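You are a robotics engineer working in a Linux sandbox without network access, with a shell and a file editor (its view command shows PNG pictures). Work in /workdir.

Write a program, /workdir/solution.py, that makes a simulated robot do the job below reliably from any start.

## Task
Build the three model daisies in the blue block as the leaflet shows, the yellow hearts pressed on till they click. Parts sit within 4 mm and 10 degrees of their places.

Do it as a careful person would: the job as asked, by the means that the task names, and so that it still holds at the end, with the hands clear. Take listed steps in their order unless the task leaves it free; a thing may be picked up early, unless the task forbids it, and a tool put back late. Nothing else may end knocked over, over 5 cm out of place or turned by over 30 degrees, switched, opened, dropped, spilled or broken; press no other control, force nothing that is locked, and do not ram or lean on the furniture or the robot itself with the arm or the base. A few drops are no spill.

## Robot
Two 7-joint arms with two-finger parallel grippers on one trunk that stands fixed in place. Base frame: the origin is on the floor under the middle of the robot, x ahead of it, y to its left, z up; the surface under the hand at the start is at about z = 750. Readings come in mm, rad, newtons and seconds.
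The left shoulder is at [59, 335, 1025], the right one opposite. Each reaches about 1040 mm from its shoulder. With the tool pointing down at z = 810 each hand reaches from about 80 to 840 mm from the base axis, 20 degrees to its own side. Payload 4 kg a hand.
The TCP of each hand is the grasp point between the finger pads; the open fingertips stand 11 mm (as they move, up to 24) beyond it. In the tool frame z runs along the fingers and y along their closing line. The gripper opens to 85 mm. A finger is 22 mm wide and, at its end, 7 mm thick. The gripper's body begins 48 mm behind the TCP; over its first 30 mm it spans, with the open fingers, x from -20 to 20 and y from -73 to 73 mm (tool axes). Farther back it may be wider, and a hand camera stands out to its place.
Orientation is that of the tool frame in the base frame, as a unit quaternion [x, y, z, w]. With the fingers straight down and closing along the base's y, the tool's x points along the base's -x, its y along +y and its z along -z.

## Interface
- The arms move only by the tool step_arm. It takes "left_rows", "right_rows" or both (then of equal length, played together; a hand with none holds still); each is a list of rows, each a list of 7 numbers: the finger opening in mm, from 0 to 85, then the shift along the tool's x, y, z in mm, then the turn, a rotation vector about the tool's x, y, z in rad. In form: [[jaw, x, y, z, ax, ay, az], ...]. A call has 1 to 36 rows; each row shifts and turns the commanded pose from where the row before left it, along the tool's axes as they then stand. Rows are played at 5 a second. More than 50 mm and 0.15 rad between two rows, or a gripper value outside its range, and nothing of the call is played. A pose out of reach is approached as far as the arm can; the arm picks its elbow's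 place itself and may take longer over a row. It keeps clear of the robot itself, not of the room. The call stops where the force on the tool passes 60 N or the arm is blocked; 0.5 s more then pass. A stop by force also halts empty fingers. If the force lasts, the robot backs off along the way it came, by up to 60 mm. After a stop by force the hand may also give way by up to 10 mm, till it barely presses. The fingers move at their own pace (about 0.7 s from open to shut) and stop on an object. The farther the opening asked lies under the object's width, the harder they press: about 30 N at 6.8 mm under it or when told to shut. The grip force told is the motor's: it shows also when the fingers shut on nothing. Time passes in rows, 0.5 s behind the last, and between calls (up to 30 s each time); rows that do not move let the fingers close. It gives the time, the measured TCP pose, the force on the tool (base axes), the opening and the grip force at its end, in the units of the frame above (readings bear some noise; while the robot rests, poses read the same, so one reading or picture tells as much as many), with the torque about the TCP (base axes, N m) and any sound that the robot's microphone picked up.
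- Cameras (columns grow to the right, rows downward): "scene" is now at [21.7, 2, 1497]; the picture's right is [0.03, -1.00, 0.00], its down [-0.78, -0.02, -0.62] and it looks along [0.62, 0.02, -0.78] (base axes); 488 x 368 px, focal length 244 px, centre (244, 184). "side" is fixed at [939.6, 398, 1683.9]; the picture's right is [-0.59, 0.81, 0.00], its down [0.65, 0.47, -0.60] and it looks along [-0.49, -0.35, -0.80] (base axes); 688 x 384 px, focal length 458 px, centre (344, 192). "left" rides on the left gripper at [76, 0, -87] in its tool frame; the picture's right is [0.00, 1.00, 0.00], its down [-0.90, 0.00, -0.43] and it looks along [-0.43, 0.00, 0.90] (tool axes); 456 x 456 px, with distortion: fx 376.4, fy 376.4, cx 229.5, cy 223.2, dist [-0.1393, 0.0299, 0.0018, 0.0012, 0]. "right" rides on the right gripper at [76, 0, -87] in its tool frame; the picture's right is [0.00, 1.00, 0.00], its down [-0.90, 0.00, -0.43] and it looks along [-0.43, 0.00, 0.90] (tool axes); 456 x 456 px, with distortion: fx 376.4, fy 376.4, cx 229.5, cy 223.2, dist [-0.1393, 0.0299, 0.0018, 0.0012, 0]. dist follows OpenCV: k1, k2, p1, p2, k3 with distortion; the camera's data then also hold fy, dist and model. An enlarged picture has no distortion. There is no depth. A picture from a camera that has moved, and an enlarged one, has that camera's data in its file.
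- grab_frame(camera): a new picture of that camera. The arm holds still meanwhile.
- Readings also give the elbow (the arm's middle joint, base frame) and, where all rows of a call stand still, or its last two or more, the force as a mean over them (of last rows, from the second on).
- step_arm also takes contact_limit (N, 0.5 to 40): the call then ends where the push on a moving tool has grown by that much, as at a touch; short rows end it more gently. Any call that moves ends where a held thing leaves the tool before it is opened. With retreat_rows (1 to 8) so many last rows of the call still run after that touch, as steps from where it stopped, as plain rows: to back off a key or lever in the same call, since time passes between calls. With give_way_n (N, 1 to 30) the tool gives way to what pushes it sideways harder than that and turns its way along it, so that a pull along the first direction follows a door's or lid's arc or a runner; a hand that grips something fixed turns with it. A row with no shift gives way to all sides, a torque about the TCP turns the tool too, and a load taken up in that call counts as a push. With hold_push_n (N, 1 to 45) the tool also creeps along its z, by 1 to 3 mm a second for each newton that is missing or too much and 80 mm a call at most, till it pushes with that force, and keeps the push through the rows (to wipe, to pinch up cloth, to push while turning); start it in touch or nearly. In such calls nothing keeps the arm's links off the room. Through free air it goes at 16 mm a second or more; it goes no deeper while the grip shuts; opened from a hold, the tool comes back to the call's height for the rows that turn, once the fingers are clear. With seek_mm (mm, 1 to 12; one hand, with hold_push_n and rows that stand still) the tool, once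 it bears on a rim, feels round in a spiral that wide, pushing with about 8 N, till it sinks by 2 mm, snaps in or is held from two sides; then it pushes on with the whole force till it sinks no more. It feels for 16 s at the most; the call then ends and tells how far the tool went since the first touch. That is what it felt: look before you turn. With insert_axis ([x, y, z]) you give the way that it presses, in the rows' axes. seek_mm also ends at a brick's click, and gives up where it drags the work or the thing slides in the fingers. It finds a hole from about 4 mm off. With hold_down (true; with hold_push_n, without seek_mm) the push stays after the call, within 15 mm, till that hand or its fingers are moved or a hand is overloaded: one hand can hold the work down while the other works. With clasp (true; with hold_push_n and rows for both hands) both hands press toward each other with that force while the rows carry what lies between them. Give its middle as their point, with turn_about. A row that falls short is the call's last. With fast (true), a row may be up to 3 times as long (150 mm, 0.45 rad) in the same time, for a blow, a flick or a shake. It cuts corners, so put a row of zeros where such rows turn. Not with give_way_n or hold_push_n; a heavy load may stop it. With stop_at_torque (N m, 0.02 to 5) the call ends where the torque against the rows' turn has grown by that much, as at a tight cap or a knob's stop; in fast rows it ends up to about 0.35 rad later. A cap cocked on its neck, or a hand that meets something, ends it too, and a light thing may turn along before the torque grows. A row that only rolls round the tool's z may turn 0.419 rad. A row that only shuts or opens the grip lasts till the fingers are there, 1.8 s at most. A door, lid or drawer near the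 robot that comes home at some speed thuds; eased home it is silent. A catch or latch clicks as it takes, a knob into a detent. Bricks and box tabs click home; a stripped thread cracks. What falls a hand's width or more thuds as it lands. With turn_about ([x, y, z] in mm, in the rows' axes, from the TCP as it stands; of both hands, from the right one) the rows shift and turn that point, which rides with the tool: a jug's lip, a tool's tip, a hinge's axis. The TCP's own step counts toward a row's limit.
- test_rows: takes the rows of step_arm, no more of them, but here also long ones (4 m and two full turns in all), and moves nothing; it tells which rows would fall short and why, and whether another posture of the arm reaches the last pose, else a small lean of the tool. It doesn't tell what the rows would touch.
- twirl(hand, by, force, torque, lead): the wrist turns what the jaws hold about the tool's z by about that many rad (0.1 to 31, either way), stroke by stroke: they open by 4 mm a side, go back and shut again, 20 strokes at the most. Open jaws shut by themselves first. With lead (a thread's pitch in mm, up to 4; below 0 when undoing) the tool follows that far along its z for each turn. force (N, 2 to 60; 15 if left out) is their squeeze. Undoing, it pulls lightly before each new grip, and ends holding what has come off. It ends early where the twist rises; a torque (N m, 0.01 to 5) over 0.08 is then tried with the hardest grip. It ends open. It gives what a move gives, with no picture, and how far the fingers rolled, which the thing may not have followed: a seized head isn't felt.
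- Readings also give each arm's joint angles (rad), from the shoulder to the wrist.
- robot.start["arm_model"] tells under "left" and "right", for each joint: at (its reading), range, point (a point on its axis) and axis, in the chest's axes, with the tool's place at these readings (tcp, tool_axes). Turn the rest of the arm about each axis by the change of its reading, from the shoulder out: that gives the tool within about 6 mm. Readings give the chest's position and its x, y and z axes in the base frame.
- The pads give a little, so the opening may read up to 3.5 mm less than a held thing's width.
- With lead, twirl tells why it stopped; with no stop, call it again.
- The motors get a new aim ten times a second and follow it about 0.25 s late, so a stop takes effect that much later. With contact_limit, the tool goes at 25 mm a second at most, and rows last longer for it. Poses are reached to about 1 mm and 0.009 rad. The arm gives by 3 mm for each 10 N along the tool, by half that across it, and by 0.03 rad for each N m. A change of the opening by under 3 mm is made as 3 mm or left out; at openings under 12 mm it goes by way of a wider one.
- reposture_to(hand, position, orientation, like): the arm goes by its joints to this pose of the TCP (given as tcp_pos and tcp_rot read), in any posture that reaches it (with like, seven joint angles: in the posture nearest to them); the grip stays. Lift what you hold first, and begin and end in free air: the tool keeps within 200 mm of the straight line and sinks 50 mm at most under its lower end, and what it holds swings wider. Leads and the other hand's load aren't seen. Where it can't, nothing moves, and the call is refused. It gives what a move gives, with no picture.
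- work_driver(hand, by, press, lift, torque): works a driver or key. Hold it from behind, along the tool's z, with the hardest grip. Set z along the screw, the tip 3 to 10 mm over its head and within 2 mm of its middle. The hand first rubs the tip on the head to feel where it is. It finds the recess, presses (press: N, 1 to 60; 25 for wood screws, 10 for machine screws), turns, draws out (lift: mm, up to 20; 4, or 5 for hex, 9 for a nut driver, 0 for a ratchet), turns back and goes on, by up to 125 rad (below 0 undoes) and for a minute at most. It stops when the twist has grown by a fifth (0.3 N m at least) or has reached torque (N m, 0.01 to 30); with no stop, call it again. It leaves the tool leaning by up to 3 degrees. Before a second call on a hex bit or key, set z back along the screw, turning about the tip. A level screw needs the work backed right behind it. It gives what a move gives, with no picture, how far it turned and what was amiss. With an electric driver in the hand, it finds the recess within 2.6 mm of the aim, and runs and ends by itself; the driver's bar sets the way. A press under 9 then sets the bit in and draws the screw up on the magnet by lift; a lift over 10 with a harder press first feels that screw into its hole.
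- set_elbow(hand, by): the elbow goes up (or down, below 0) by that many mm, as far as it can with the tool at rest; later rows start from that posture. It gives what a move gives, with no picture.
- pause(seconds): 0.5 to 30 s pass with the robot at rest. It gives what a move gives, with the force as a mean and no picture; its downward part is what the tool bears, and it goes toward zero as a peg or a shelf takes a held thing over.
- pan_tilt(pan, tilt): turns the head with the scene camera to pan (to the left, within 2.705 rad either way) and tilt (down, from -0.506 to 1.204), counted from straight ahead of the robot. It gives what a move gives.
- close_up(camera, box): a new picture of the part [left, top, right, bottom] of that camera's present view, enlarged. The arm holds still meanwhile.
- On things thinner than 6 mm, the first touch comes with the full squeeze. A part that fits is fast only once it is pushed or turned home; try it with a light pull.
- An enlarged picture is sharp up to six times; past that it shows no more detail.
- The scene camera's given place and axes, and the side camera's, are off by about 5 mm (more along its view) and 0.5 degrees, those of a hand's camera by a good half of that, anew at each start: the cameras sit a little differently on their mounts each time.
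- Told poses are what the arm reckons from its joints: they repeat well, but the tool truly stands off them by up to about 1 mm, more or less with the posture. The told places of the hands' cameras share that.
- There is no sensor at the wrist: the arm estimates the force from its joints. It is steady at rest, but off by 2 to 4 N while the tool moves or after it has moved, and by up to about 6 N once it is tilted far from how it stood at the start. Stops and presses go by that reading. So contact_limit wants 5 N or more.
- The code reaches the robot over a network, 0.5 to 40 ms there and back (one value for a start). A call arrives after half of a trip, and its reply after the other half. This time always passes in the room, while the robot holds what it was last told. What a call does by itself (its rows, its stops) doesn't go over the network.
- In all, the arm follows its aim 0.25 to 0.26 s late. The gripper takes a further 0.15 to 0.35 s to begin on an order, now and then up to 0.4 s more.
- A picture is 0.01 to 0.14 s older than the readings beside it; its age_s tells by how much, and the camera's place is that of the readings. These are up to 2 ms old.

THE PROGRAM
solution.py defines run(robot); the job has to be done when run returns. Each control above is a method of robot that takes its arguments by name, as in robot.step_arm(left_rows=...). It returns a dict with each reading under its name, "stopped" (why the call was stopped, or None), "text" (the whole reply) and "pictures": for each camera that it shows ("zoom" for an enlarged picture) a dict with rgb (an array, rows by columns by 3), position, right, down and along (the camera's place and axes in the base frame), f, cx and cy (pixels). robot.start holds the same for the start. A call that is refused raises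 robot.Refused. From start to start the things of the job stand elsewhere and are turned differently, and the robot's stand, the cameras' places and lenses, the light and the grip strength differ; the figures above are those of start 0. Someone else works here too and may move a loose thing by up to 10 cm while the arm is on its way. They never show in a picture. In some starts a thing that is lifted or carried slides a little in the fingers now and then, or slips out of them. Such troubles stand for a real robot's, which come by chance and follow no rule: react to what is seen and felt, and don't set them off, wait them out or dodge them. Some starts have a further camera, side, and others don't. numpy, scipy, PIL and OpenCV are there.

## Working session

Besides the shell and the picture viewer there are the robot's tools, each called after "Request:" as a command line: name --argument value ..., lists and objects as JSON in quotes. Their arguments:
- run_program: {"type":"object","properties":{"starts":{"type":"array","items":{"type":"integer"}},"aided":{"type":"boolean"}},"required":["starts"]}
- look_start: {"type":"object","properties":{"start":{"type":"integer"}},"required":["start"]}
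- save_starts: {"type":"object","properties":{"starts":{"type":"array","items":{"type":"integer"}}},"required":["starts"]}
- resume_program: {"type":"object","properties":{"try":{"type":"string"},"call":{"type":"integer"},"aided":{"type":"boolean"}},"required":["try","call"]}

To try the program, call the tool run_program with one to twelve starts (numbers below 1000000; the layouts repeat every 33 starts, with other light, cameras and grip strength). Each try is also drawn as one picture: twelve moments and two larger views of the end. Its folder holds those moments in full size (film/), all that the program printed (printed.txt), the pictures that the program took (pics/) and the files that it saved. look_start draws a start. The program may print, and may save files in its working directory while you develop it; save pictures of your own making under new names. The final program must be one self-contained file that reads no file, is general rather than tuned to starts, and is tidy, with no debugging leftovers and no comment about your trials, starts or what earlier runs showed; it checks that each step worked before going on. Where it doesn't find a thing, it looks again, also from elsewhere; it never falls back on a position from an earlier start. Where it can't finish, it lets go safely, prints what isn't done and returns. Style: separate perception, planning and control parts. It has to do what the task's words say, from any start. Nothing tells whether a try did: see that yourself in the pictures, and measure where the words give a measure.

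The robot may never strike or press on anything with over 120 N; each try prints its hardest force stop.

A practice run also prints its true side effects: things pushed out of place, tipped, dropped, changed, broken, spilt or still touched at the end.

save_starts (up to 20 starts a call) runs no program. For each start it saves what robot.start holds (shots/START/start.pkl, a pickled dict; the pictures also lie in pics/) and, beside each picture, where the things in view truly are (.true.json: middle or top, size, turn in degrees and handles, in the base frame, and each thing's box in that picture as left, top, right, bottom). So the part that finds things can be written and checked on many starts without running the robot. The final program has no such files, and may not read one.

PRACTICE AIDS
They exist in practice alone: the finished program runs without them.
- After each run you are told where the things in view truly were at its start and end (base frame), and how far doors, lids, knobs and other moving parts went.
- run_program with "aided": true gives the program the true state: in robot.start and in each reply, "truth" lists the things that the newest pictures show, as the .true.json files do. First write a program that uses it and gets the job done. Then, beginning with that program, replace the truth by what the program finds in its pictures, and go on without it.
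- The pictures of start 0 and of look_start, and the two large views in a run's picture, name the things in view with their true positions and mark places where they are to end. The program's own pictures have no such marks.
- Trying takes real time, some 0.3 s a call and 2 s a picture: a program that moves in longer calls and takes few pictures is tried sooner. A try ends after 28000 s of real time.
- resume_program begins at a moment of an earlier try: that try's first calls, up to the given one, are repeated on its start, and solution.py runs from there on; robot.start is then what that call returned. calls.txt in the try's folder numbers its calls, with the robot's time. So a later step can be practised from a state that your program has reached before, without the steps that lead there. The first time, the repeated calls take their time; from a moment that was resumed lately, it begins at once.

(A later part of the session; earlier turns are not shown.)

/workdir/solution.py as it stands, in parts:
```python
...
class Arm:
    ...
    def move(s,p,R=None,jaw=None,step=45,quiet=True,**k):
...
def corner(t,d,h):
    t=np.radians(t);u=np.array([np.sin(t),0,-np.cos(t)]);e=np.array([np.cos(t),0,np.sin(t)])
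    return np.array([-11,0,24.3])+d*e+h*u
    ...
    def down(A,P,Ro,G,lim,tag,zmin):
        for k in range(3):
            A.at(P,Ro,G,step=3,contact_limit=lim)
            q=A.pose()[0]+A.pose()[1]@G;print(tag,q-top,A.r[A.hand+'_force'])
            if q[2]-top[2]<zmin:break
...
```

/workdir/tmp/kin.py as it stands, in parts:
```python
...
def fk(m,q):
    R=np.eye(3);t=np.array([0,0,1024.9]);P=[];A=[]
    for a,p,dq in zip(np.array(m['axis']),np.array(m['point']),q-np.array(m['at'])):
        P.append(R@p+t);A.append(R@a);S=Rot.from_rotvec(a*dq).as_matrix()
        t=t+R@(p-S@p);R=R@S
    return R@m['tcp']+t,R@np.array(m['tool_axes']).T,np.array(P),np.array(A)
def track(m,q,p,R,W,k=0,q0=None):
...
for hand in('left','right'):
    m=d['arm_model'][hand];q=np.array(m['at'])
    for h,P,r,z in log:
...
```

```bash
cd /workdir; mkdir -p src
cat > src/00_head.py <<'E'
"""Build three model daisies in the blue block: stems, leaf pairs, calyxes, petal rings, hearts.

Lengths are in mm, poses are 4 x 4 matrices in the base frame. A part's own frame has its origin in
the middle of its underside and z along its hole (for a stem: origin at the tip, z upward).
The file has five parts: geometry, perception, planning, control and the job itself.
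"""
import itertools
from dataclasses import dataclass, field

import cv2
import numpy as np
from scipy.optimize import least_squares
from scipy.spatial.transform import Rotation

# ======================================================================================================
# Geometry
# ======================================================================================================

UP = np.array([0.0, 0.0, 1.0])
TOOL_DOWN = np.diag([-1.0, 1.0, -1.0])
TABLE_Z = 750.0
BOARD_Z = TABLE_Z + 12.0


class Setback(Exception):
    """A step didn't work; the caller may look again and retry."""


def unit(v):
    return np.asarray(v, float) / np.linalg.norm(v)


def turn(axis, degrees):
    return Rotation.from_rotvec(unit(axis) * np.radians(degrees)).as_matrix()


def make_pose(rotation=None, position=(0.0, 0.0, 0.0)):
    pose = np.eye(4)
    if rotation is not None:
        pose[:3, :3] = rotation
    pose[:3, 3] = position
    return pose


def moved(pose, shift):
    return make_pose(pose[:3, :3], pose[:3, 3] + shift)


def carry(pose, points):
    """Points given in a pose's frame, expressed in the frame that the pose is given in."""
    return np.asarray(points, float) @ pose[:3, :3].T + pose[:3, 3]


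def inverse(pose):
    return make_pose(pose[:3, :3].T, -pose[:3, :3].T @ pose[:3, 3])


def angle_between(a, b):
    return np.degrees(np.arctan2(np.linalg.norm(np.cross(a, b)), np.dot(a, b)))


def swing(a, b):
    """The shortest rotation that takes direction a to direction b."""
    axis = np.cross(a, b)
    if np.linalg.norm(axis) < 1e-9:
        axis = np.cross(a, [0.6, 0.8, 0.0])
    return turn(axis, angle_between(a, b))


def heading(degrees):
    return np.array([np.cos(np.radians(degrees)), np.sin(np.radians(degrees)), 0.0])


def azimuth(v):
    return np.degrees(np.arctan2(v[1], v[0]))


def hand_rotation(yaw, tilt):
    """The hand points down and leans by tilt toward the heading yaw; its camera is on top if tilt > 0."""
    return turn(UP, yaw) @ TOOL_DOWN @ turn([0, 1, 0], tilt)


def grid(*axes):
    return np.array(list(itertools.product(*axes)), float)


def span(low, high, step):
    return np.linspace(low, high, int(np.ceil(abs(high - low) / step)) + 1)


CAMERA_MOUNT = make_pose(np.array([[0, 1, 0], [-0.9024, 0, -0.4309], [-0.4309, 0, 0.9024]]).T, [76.3, 0, -87])
PAD_HALF, PAD_TIP, PAD_BACK = 11.0, 24.3, -13.2     # finger pads in the tool frame, jaws nearly shut


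E
cat > src/30_plan.py <<'E'
# ======================================================================================================
# Planning: arm postures, clearance, routes
# ======================================================================================================

ROW_SHIFT, ROW_TURN = 45.0, 0.135
HOME_JOINTS = {"left": np.array([0.1, 0.45, -0.1, 1.7, 0.05, 1.0, 0.3]),
               "right": np.array([0.1, 0.45, -0.1, 1.7, 0.05, 1.0, 0.3])}
JOINT_LOW = np.array([-2.2, -0.3, -2.4, 0.25, -2.8, 0.15, -2.95])
JOINT_HIGH = np.array([2.2, 1.9, 2.4, 2.48, 2.8, 2.0, 2.95])
JOINT_SLACK = np.array([0.5, 0.3, 0.5, 0.5, 0.5, 0.35, 0.35])


def to_station(pose):
    """A tool pose as position, lean and twist about the vertical: six numbers that interpolate well."""
    lean = swing(-UP, pose[:3, 2])
    twist = np.radians(azimuth((lean.T @ pose[:3, :3] @ TOOL_DOWN)[:, 0]))
    return np.r_[pose[:3, 3], Rotation.from_matrix(lean).as_rotvec()[:2], twist]


def to_poses(stations):
    flat = np.reshape(stations, (-1, 6))
    rotation = Rotation.from_rotvec(np.c_[flat[:, 3:5], np.zeros(len(flat))]) * Rotation.from_rotvec(flat[:, 5:] * UP)
    poses = np.tile(np.eye(4), (len(flat), 1, 1))
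    poses[:, :3, :3] = rotation.as_matrix() @ TOOL_DOWN
    poses[:, :3, 3] = flat[:, :3]
    return poses.reshape(np.shape(stations)[:-1] + (4, 4))


def near_twist(station, twist):
    """The same station, its twist counted so that it lies nearest to the given one."""
    return np.r_[station[:5], twist + (station[5] - twist + np.pi) % (2 * np.pi) - np.pi]


def leg_rows(corners, shift=ROW_SHIFT):
    """How many rows each leg of a route takes, not rounded."""
    legs = np.diff(corners, axis=0)
    return np.maximum(np.linalg.norm(legs[:, :3], axis=1) / shift, np.linalg.norm(legs[:, 3:], axis=1) / ROW_TURN)


def along_route(corners, shift=ROW_SHIFT, share=1.0):
    """Stations one row (or a share of a row) apart, without the first corner."""
    counts = np.maximum(1, np.ceil(leg_rows(corners, shift) / share).astype(int))
    return np.vstack([np.linspace(a, b, n + 1)[1:] for a, b, n in zip(corners, corners[1:], counts)])


def evenly(corners, count):
    marks = np.r_[0, np.cumsum(leg_rows(corners) + 1e-6)]
    return np.column_stack([np.interp(np.linspace(0, marks[-1], count + 1)[1:], marks, c) for c in np.transpose(corners)])


class Kinematics:
    """Foresees an arm's postures: it follows the tool with the least joint motion."""

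    def __init__(self, start, side):
        model = start["arm_model"][side]
        chest = make_pose(np.transpose(start["chest axes"]), start["chest position"])
        self.zero = np.array(model["at"])
        self.points = carry(chest, model["point"])
        self.axes = np.array([unit(chest[:3, :3] @ a) for a in model["axis"]])
        self.tool = chest @ make_pose(np.transpose(model["tool_axes"]), model["tcp"])
        self.skews = np.array([np.cross(np.eye(3), a) for a in self.axes])
        self.home = HOME_JOINTS[side]

    def forward(self, joints):
        """Tool poses, joint places and joint axes for a batch of postures."""
        rotation, shift = np.tile(np.eye(3), (len(joints), 1, 1)), np.zeros((len(joints), 3))
        points, axes = [], []
        for angle, point, axis, skew in zip((joints - self.zero).T, self.points, self.axes, self.skews):
            points.append(rotation @ point + shift)
            axes.append(rotation @ axis)
            angle = angle[:, None, None]
            rotation = rotation @ (np.eye(3) + np.sin(angle) * skew + (1 - np.cos(angle)) * (skew @ skew))
            shift = points[-1] - rotation @ point
        poses = np.tile(np.eye(4), (len(joints), 1, 1))
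        poses[:, :3, :3], poses[:, :3, 3] = rotation, shift
        return poses @ self.tool, np.stack(points, 1), np.stack(axes, 1)

    def _correct(self, joints, goals):
        poses, points, axes = self.forward(joints)
        jacobian = np.concatenate([np.cross(axes, poses[:, None, :3, 3] - points) / 1000, axes], 2).transpose(0, 2, 1)
        twist = 0.5 * np.cross(poses[:, :3, :3], goals[:, :3, :3], axis=1).sum(2)
        error = np.c_[(goals[:, :3, 3] - poses[:, :3, 3]) / 1000, twist]
        gram = jacobian @ jacobian.transpose(0, 2, 1) + 2e-5 * np.eye(6)
        change = (jacobian.transpose(0, 2, 1) @ np.linalg.solve(gram, error[..., None]))[..., 0]
        return joints + np.clip(change, -0.5, 0.5), np.linalg.norm(error, axis=1)

    def follow(self, joints, paths):
        """Postures along a batch of pose sequences, and their ease: 1 is comfortable, under 0 out of reach."""
        joints = np.tile(joints, (len(paths), 1))
        postures, ease = [], []
        for goals in paths.transpose(1, 0, 2, 3):
            for _ in range(3):
                joints, miss = self._correct(joints, goals)
            room = (np.minimum(joints - JOINT_LOW, JOINT_HIGH - joints) / JOINT_SLACK).min(1)
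            postures.append(joints)
            ease.append(np.where(miss < 0.004, np.minimum(room, 1.0), -1.0))
        return np.stack(postures, 1), np.stack(ease, 1)

    def typical(self, poses):
        """The posture and ease that the arm has at each pose when it comes from its home posture."""
        home = to_station(self.forward(self.home[None])[0][0])
        goals = np.array([near_twist(to_station(p), home[5]) for p in poses])
        shares = np.linspace(0, 1, 15)[1:, None]
        postures, ease = self.follow(self.home, to_poses(home + shares * (goals - home)[:, None]))
        return postures[:, -1], ease[:, -1]


def finger_boxes(opening):
    """Both fingers as boxes (low corner, high corner) in the tool frame."""
    inner = opening / 2
    short = max(0.0, 57.5 - np.sqrt(57.5 ** 2 - (inner - 5.5) ** 2) - 1.0)
    boxes = [((-PAD_HALF, inner, PAD_BACK), (PAD_HALF, inner + 7.5, PAD_TIP - short)),
             ((-8.5, inner + 7, PAD_BACK), (8.5, inner + 15, 19 - short)),
             ((-19.5, inner, -30), (19.5, inner + 30, PAD_BACK)),
             ((-19.5, min(inner, 8), -50), (19.5, min(inner + 46, 73), -30))]
    return boxes + [((lo[0], -hi[1], lo[2]), (hi[0], -lo[1], hi[2])) for lo, hi in boxes]


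HAND_BOXES = [((-20, -70, -80), (20, 70, -48)), ((-36, -45, -140), (36, 45, -98)), ((-20, -55, -100), (20, 55, -80)),
              ((-54, -16, -118), (-28, 16, -80)), ((36, -14, -122), (97, 14, -80)),
              ((30, -47, -163), (78, 47, -136)), ((-42, -42, -350), (42, 42, -140))]
BOX_CORNERS = grid((-1, 1), (-1, 1), (-1, 1))


class Body:
    """Boxes that ride with the tool: fingers, hand, wrist and what the fingers hold."""

    def __init__(self, boxes, frames=None):
        low, high = np.array(boxes, float).transpose(1, 0, 2)
        frames = [np.eye(4)] * len(boxes) if frames is None else frames
        self.frames = np.array([f @ make_pose(None, c) for f, c in zip(frames, (low + high) / 2)])
        self.halves = (high - low) / 2
        self.corners = np.vstack([carry(f, BOX_CORNERS * h) for f, h in zip(self.frames, self.halves)])

    @classmethod
    def of_hand(cls, opening, load=None, load_pose=None):
        boxes = finger_boxes(opening) + HAND_BOXES
        if load is None:
            return cls(boxes)
        return cls(boxes + [load.bounds], [np.eye(4)] * len(boxes) + [load_pose])

    def gap(self, pose, balls):
        """The least distance to balls (x, y, z, radius) with the tool at a pose."""
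        local = carry(inverse(pose), balls[:, :3])
        near = np.all((local > self.corners.min(0) - 90) & (local < self.corners.max(0) + 90), axis=1)
        if not near.any():
            return 40.0
        inside = (local[None, near] - self.frames[:, None, :3, 3]) @ self.frames[:, :3, :3]
        beyond = np.abs(inside) - self.halves[:, None]
        distance = np.linalg.norm(np.maximum(beyond, 0), axis=2) + np.minimum(beyond.max(2), 0)
        return min(40.0, (distance - balls[near, 3]).min())

    def lowest(self, pose):
        return (self.corners @ pose[2, :3]).min() + pose[2, 3]


def balls(points, radius):
    points = np.reshape(points, (-1, 3))
    return np.c_[points, np.full(len(points), float(radius))]


def rod(a, b, radius):
    """Balls along a line."""
    count = int(np.linalg.norm(np.subtract(b, a)) / max(4.0, 0.6 * radius)) + 2
    return balls(np.linspace(a, b, count), radius)


def arm_balls(kinematics, joints):
    """An arm with its hand, as an obstacle for the other arm."""
    poses, points, _ = kinematics.forward(np.array([joints]))
    shoulder, elbow, wrist = points[0][[1, 3, 5]]
    hand = [rod(*carry(poses[0], [a, b]), r) for a, b, r in (
        ((0, 0, 15), (0, 0, -20), 32), ((0, -40, -55), (0, 40, -55), 36), ((0, 0, -100), (0, 0, -310), 55),
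        ((70, -25, -150), (70, 25, -150), 30), ((76, 0, -100), (40, 0, -110), 28))]
    return np.vstack([rod(shoulder, elbow, 55), rod(elbow, wrist, 52)] + hand)


def forearm_gap(kinematics, postures, obstacles):
    """The least distance of the forearm to the obstacles and the board, over some postures."""
    points = kinematics.forward(postures)[1]
    elbow, wrist = points[:, 3], points[:, 5]
    tall = obstacles[obstacles[:, 2] + obstacles[:, 3] > BOARD_Z + 60]
    link = (wrist - elbow)[:, None]
    offset = tall[None, :, :3] - elbow[:, None]
    share = np.clip((offset * link).sum(2) / (link ** 2).sum(2), 0, 1)
    gaps = np.linalg.norm(offset - share[..., None] * link, axis=2) - tall[:, 3]
    return min(gaps.min(), np.minimum(elbow, wrist)[:, 2].min() - BOARD_Z - 50) - 52


def detours(start, goal):
    """Batches of routes between two stations, the plain ones first."""
    yield [[start, goal]]
    arches = []
    for height in max(start[2], goal[2]) + np.array([0, 35, 70, 120, 170, 230]):
        over_start, over_goal = np.r_[start[:2], height, start[3:]], np.r_[goal[:2], height, goal[3:]]
        arches += [[start, over_start, goal], [start, over_goal, goal], [start, over_start, over_goal, goal]]
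    yield arches
    random = np.random.default_rng(0)
    for reach in (0.6, 1.0, 1.4):
        batch = []
        for _ in range(70):
            shares = np.sort(random.uniform(-0.15, 1.15, random.integers(1, 4)).clip(0, 1))
            vias = start + shares[:, None] * (goal - start)
            vias[:, :5] += reach * random.normal(size=(len(shares), 5)) * [60, 60, 30, 0.25, 0.25]
            vias[:, 2] += reach * random.uniform(0, 130)
            batch.append([start, *vias, goal])
        yield batch


def find_route(kinematics, joints, start, goal, body, obstacles):
    """Corners of a free route from one tool pose to another that the arm can follow, or None."""
    floor = min(BOARD_Z + 35, body.lowest(start) - 1, body.lowest(goal) - 1)
    start_gap, goal_gap = body.gap(start, obstacles), body.gap(goal, obstacles)
    first = to_station(start)
    last = near_twist(to_station(goal), first[5])
    ends = [last, last - np.r_[np.zeros(5), np.copysign(2 * np.pi, last[5] - first[5])]]
    present_ease = kinematics.follow(joints, start[None, None])[1][0, 0]
    present_gap = forearm_gap(kinematics, joints[None], obstacles)

    def is_free(route):
        for pose in to_poses(along_route(route, share=0.4)):
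            wanted = min(18.0, start_gap - 1 + 0.15 * np.linalg.norm(pose[:3, 3] - start[:3, 3]),
                         goal_gap - 1 + 0.15 * np.linalg.norm(pose[:3, 3] - goal[:3, 3]))
            if body.lowest(pose) < floor or body.gap(pose, obstacles) < wanted:
                return False
        return True

    for batches in zip(*(detours(first, end) for end in ends)):
        routes = sorted((np.array(r) for batch in batches for r in batch), key=lambda r: leg_rows(r).sum())
        routes = [r for r in routes if abs(r[-1, 5] - first[5]) < 6.0]
        count = int(np.clip(leg_rows(routes[-1]).sum() / 1.5, 4, 45))
        postures, ease = kinematics.follow(joints, to_poses(np.array([evenly(r, count) for r in routes])))
        usable = (ease.min(1) > min(0.0, present_ease - 0.05)) & (ease[:, -1] > 0)
        for index in np.flatnonzero(usable):
            if forearm_gap(kinematics, postures[index], obstacles) > min(10, present_gap - 2) and is_free(routes[index]):
                return routes[index]
    return None


def looking_pose(target, yaw, slant, distance, pitch=0.0):
    """The tool pose whose camera sees the target from a distance, looking toward yaw at a slant from straight down.

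    With a pitch the target is seen that many degrees over the picture's middle, away from the fingers.
    """
    rotation = hand_rotation(yaw, 25.5 - slant - pitch)
    sight = np.sin(np.radians(slant)) * heading(yaw) - np.cos(np.radians(slant)) * UP
    return make_pose(rotation, target - distance * sight - rotation @ CAMERA_MOUNT[:3, 3])


E
cat > src/40_control.py <<'E'
# ======================================================================================================
# Control
# ======================================================================================================

class Link:
    """The line to the robot; it keeps the newest readings and the sounds heard."""

    def __init__(self, robot):
        self.robot = robot
        self.readings = dict(robot.start)
        self.clicks = 0

    def call(self, name, **arguments):
        try:
            reply = getattr(self.robot, name)(**arguments)
        except self.robot.Refused as refusal:
            raise Setback(f"{name} was refused: {refusal}") from refusal
        self.readings.update(reply)
        self.clicks += sum(line.count("click") for line in reply["text"].splitlines() if line.startswith("heard"))
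        return reply

    def close_up(self, camera, box):
        return self.call("close_up", camera=camera, box=[int(round(b)) for b in box])["pictures"]["zoom"]


class Hand:
    """One arm with its gripper and camera."""

    def __init__(self, link, side):
        self.link, self.side = link, side
        self.kinematics = Kinematics(link.readings, side)
        self.lens = link.readings["pictures"][side]
        self.mount = CAMERA_MOUNT
        self.aim = self.pose
        self.jaw = 85.0
        self.load = self.load_pose = None

    def _reading(self, name):
        return np.array(self.link.readings[f"{self.side}_{name}"], float)

    @property
    def pose(self):
        return make_pose(Rotation.from_quat(self._reading("tcp_rot")).as_matrix(), self._reading("tcp_pos"))

    @property
    def joints(self):
        return self._reading("joint angles")

    @property
    def width(self):
        return float(self._reading("width"))

    @property
    def force(self):
        return self._reading("force")

    @property
    def body(self):
        return Body.of_hand(self.width, self.load, self.load_pose)

    def play(self, poses, **options):
        """Step through tool poses. Returns why the robot stopped early, or None."""
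        for first in range(0, len(poses), 36):
            rows, last = [], self.aim
            for pose in poses[first:first + 36]:
                step = inverse(last) @ pose
                rows.append([self.jaw, *step[:3, 3].tolist(), *Rotation.from_matrix(step[:3, :3]).as_rotvec().tolist()])
                last = pose
            stopped = self.link.call("step_arm", **{f"{self.side}_rows": rows}, **options)["stopped"]
            fell_short = np.linalg.norm(self.pose[:3, 3] - last[:3, 3]) > 5 and not options
            self.aim = self.pose if stopped or fell_short else last
            if stopped or fell_short:
                return stopped or "fell short of its pose"
        return None

    def follow(self, corners, shift=ROW_SHIFT):
        """Run along a route and come to rest."""
        poses = list(to_poses(along_route(corners, shift)))
        stopped = self.play(poses + poses[-1:] * 2)
        if stopped:
            raise Setback(f"the {self.side} hand: {stopped}")

    def line_to(self, goal):
        start = to_station(self.aim)
        return np.array([start, near_twist(to_station(goal), start[5])])

    def glide(self, goal, shift=15.0):
        """A short straight move."""
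        self.follow(self.line_to(goal), shift)

    def feel(self, goal, limit, shift=2.5):
        """A slow straight move that ends at a touch. Returns whether it touched."""
        stopped = self.play(list(to_poses(along_route(self.line_to(goal), shift))), contact_limit=limit)
        if stopped and "as much as was asked" not in stopped:
            raise Setback(f"the {self.side} hand: {stopped}")
        return bool(stopped)

    def set_jaw(self, opening):
        if abs(opening - self.jaw) > 0.5:
            self.jaw = float(opening)
            self.play([self.aim] * 3)

    def view(self, target=None, half=None):
        """A picture of the space within half mm of a target, or of all that the camera sees."""
        camera = self.pose @ self.mount
        size = self.lens["rgb"].shape[0]
        box = (0, 0, size, size)
        if target is not None:
            local = carry(inverse(camera), target)
            offset = local[:2] / max(local[2], 1.0)
            middle = self.lens["f"] * offset * (1 + self.lens["dist"][0] * min(offset @ offset, 0.8))
            reach = np.clip(self.lens["f"] * half / max(local[2], 1.0), size / 12, size / 2)
            middle = np.clip(middle + (self.lens["cx"], self.lens["cy"]), reach, size - reach)
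            box = (*(middle - reach), *(middle + reach))
        return View(self.link.close_up(self.side, box), camera)


E
cat > src/10_view.py <<'E'
# ======================================================================================================
# Perception
# ======================================================================================================

class View:
    """An undistorted picture with its camera."""

    def __init__(self, picture, camera=None):
        self.rgb = np.asarray(picture["rgb"])
        self.f = picture["f"]
        self.centre = np.array([picture["cx"], picture["cy"]]) - 0.5
        told = make_pose(np.column_stack([picture[k] for k in ("right", "down", "along")]), picture["position"])
        self.camera = told if camera is None else camera

    def depth(self, point):
        return float((np.asarray(point) - self.camera[:3, 3]) @ self.camera[:3, 2])

    def project(self, points):
        local = (np.asarray(points) - self.camera[:3, 3]) @ self.camera[:3, :3]
        return self.centre + self.f * local[..., :2] / np.maximum(local[..., 2:], 5.0)

    def rays(self, pixels):
        offsets = (np.asarray(pixels, float) - self.centre) / self.f
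        return offsets @ self.camera[:3, :2].T + self.camera[:3, 2]

    def on_plane(self, pixels, z):
        rays = self.rays(pixels)
        return self.camera[:3, 3] + rays * (z - self.camera[2, 3]) / np.minimum(rays[..., 2:], -0.02)


E
cat > build.sh <<'E'
#!/bin/bash
cd /workdir; cat src/[0-9]*.py $@ > solution.py; python3 -c "import ast;ast.parse(open('solution.py').read())"
E
chmod +x build.sh; ./build.sh; cat > tmp/s.py <<'E'
import sys,pickle,time;sys.path.insert(0,'.')
from solution import *
np.set_printoptions(precision=2,suppress=True,linewidth=200)
d=pickle.load(open('shots/0/start.pkl','rb'))
for side,sg in(('left',1),('right',-1)):
    K=Kinematics(d,side)
    print(to_station(K.forward(K.home[None])[0][0]))
    for P in([645,-106*sg,975],[645,20*sg,1010],[445,20*sg,900],[230,200*sg,790],[200,360*sg,790],[700,350*sg,790]):
        t=time.time()
        print(side,P)
        for tilt in(-45,0,20,35):
            q,e=K.typical([make_pose(hand_rotation(sg*y,tilt),P) for y in range(0,360,30)])
            print('   ',tilt,np.maximum(e,-1))
    break
print(time.time()-t)
E
python3 tmp/s.py
```

```text
[495.92 253.51 923.37  -0.     0.01   2.62]
left [645, -106, 975]
    -45 [ 1.    0.84 -1.   -1.   -1.   -1.   -1.   -1.   -1.    1.    1.    0.43]
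    0 [-1. -1. -1. -1. -1. -1. -1. -1. -1. -1. -1. -1.]
    20 [-1.   -1.   -1.    0.45  1.    1.    0.91 -0.36 -1.   -1.   -1.   -1.  ]
    35 [-1.  -1.  -1.   1.   1.   1.   1.   0.6 -1.  -1.  -1.  -1. ]
left [645, 20, 1010]
    -45 [ 1.    1.    0.33 -1.   -1.   -1.   -1.   -1.   -0.26  1.    1.    0.38]
    0 [ 0.15  0.15  0.16  0.16  0.17  0.17  0.18  0.19  0.19  0.2   0.21 -0.15]
    20 [-1.   -1.    0.01  1.    1.    1.    1.    1.    0.3  -1.   -1.   -1.  ]
    35 [-1.   -1.   -0.14  1.    1.    1.    1.    1.    0.35 -1.   -1.   -1.  ]
left [445, 20, 900]
    -45 [ 0.68  1.    1.    0.37 -0.46 -0.65  0.09  1.    1.    0.96  0.37 -1.  ]
    0 [1.   1.   1.   1.   1.   1.   1.   1.   1.   1.   1.   0.02]
    20 [ 1.    1.    1.    1.    0.97  0.88  1.    1.    1.    1.    1.   -0.04]
    35 [ 0.7   1.    1.    0.95 -0.23 -0.5   0.59  1.    1.    1.    0.32 -0.17]
left [230, 200, 790]
    -45 [-0.81 -0.1   0.44  0.85  1.    1.    0.99  0.65  0.18 -0.42 -1.   -1.  ]
    0 [-0.18 -0.19 -0.19 -0.2  -0.2  -0.2  -0.21 -0.21 -0.22 -0.22 -0.22 -0.23]
    20 [ 0.37  0.16 -0.13 -0.9  -1.   -1.   -1.   -0.37 -0.04  0.21  0.35  0.38]
    35 [ 0.77  0.47  0.05 -0.98 -1.   -1.   -1.   -0.29  0.21  0.57  0.78  0.77]
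left [200, 360, 790]
    -45 [-1.   -1.   -0.63 -0.14  0.24  0.51  0.65  0.63  0.46  0.16 -0.25 -0.75]
    0 [-1.   -1.   -0.66 -0.65 -0.65 -0.65 -0.65 -0.65 -0.65 -0.65 -0.66 -1.  ]
    20 [ 0.   -0.01 -0.13 -0.33 -0.64 -1.   -1.   -1.   -1.   -0.63 -0.35 -0.16]
    35 [ 0.42  0.41  0.25 -0.02 -0.41 -1.   -1.   -1.   -1.   -0.39 -0.02  0.22]
left [700, 350, 790]
    -45 [-1.   -1.    1.    1.   -1.   -1.   -1.   -1.   -1.    1.    1.    0.04]
    0 [0.31 1.   1.   1.   1.   1.   1.   1.   1.   1.   1.   1.  ]
    20 [-1.   -0.9   0.65  1.    1.    1.    0.8   1.    1.    1.    0.81 -0.28]
    35 [-1.   -1.   -1.    1.    1.    0.07 -0.66 -0.08  1.    1.   -1.   -1.  ]
0.049620866775512695
```

```bash
cd /workdir && ls && cat build.sh && wc -l src/* && cat src/00_head.py src/10_view.py
```

```text
build.sh
pics
runs
shots
solution.py
src
start0
tmp
#!/bin/bash
cd /workdir; cat src/[0-9]*.py $@ > solution.py; python3 -c "import ast;ast.parse(open('solution.py').read())"
   94 src/00_head.py
   30 src/10_view.py
  249 src/30_plan.py
  117 src/40_control.py
  490 total
"""Build three model daisies in the blue block: stems, leaf pairs, calyxes, petal rings, hearts.

Lengths are in mm, poses are 4 x 4 matrices in the base frame. A part's own frame has its origin in
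the middle of its underside and z along its hole (for a stem: origin at the tip, z upward).
The file has five parts: geometry, perception, planning, control and the job itself.
"""
import itertools
from dataclasses import dataclass, field

import cv2
import numpy as np
from scipy.optimize import least_squares
from scipy.spatial.transform import Rotation

# ======================================================================================================
# Geometry
# ======================================================================================================

UP = np.array([0.0, 0.0, 1.0])
TOOL_DOWN = np.diag([-1.0, 1.0, -1.0])
TABLE_Z = 750.0
BOARD_Z = TABLE_Z + 12.0


class Setback(Exception):
    """A step didn't work; the caller may look again and retry."""


def unit(v):
    return np.asarray(v, float) / np.linalg.norm(v)


def turn(axis, degrees):
    return Rotation.from_rotvec(unit(axis) * np.radians(degrees)).as_matrix()


def make_pose(rotation=None, position=(0.0, 0.0, 0.0)):
    pose = np.eye(4)
    if rotation is not None:
        pose[:3, :3] = rotation
    pose[:3, 3] = position
    return pose


def moved(pose, shift):
    return make_pose(pose[:3, :3], pose[:3, 3] + shift)


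def carry(pose, points):
    """Points given in a pose's frame, expressed in the frame that the pose is given in."""
    return np.asarray(points, float) @ pose[:3, :3].T + pose[:3, 3]


def inverse(pose):
    return make_pose(pose[:3, :3].T, -pose[:3, :3].T @ pose[:3, 3])


def angle_between(a, b):
    return np.degrees(np.arctan2(np.linalg.norm(np.cross(a, b)), np.dot(a, b)))


def swing(a, b):
    """The shortest rotation that takes direction a to direction b."""
    axis = np.cross(a, b)
    if np.linalg.norm(axis) < 1e-9:
        axis = np.cross(a, [0.6, 0.8, 0.0])
    return turn(axis, angle_between(a, b))


def heading(degrees):
    return np.array([np.cos(np.radians(degrees)), np.sin(np.radians(degrees)), 0.0])


def azimuth(v):
    return np.degrees(np.arctan2(v[1], v[0]))


def hand_rotation(yaw, tilt):
    """The hand points down and leans by tilt toward the heading yaw; its camera is on top if tilt > 0."""
    return turn(UP, yaw) @ TOOL_DOWN @ turn([0, 1, 0], tilt)


def grid(*axes):
    return np.array(list(itertools.product(*axes)), float)


def span(low, high, step):
    return np.linspace(low, high, int(np.ceil(abs(high - low) / step)) + 1)


CAMERA_MOUNT = make_pose(np.array([[0, 1, 0], [-0.9024, 0, -0.4309], [-0.4309, 0, 0.9024]]).T, [76.3, 0, -87])
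PAD_HALF, PAD_TIP, PAD_BACK = 11.0, 24.3, -13.2     # finger pads in the tool frame, jaws nearly shut


# ======================================================================================================
# Perception
# ======================================================================================================

class View:
    """An undistorted picture with its camera."""

    def __init__(self, picture, camera=None):
        self.rgb = np.asarray(picture["rgb"])
        self.f = picture["f"]
        self.centre = np.array([picture["cx"], picture["cy"]]) - 0.5
        told = make_pose(np.column_stack([picture[k] for k in ("right", "down", "along")]), picture["position"])
        self.camera = told if camera is None else camera

    def depth(self, point):
        return float((np.asarray(point) - self.camera[:3, 3]) @ self.camera[:3, 2])

    def project(self, points):
        local = (np.asarray(points) - self.camera[:3, 3]) @ self.camera[:3, :3]
        return self.centre + self.f * local[..., :2] / np.maximum(local[..., 2:], 5.0)

    def rays(self, pixels):
        offsets = (np.asarray(pixels, float) - self.centre) / self.f
        return offsets @ self.camera[:3, :2].T + self.camera[:3, 2]

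    def on_plane(self, pixels, z):
        rays = self.rays(pixels)
        return self.camera[:3, 3] + rays * (z - self.camera[2, 3]) / np.minimum(rays[..., 2:], -0.02)
```

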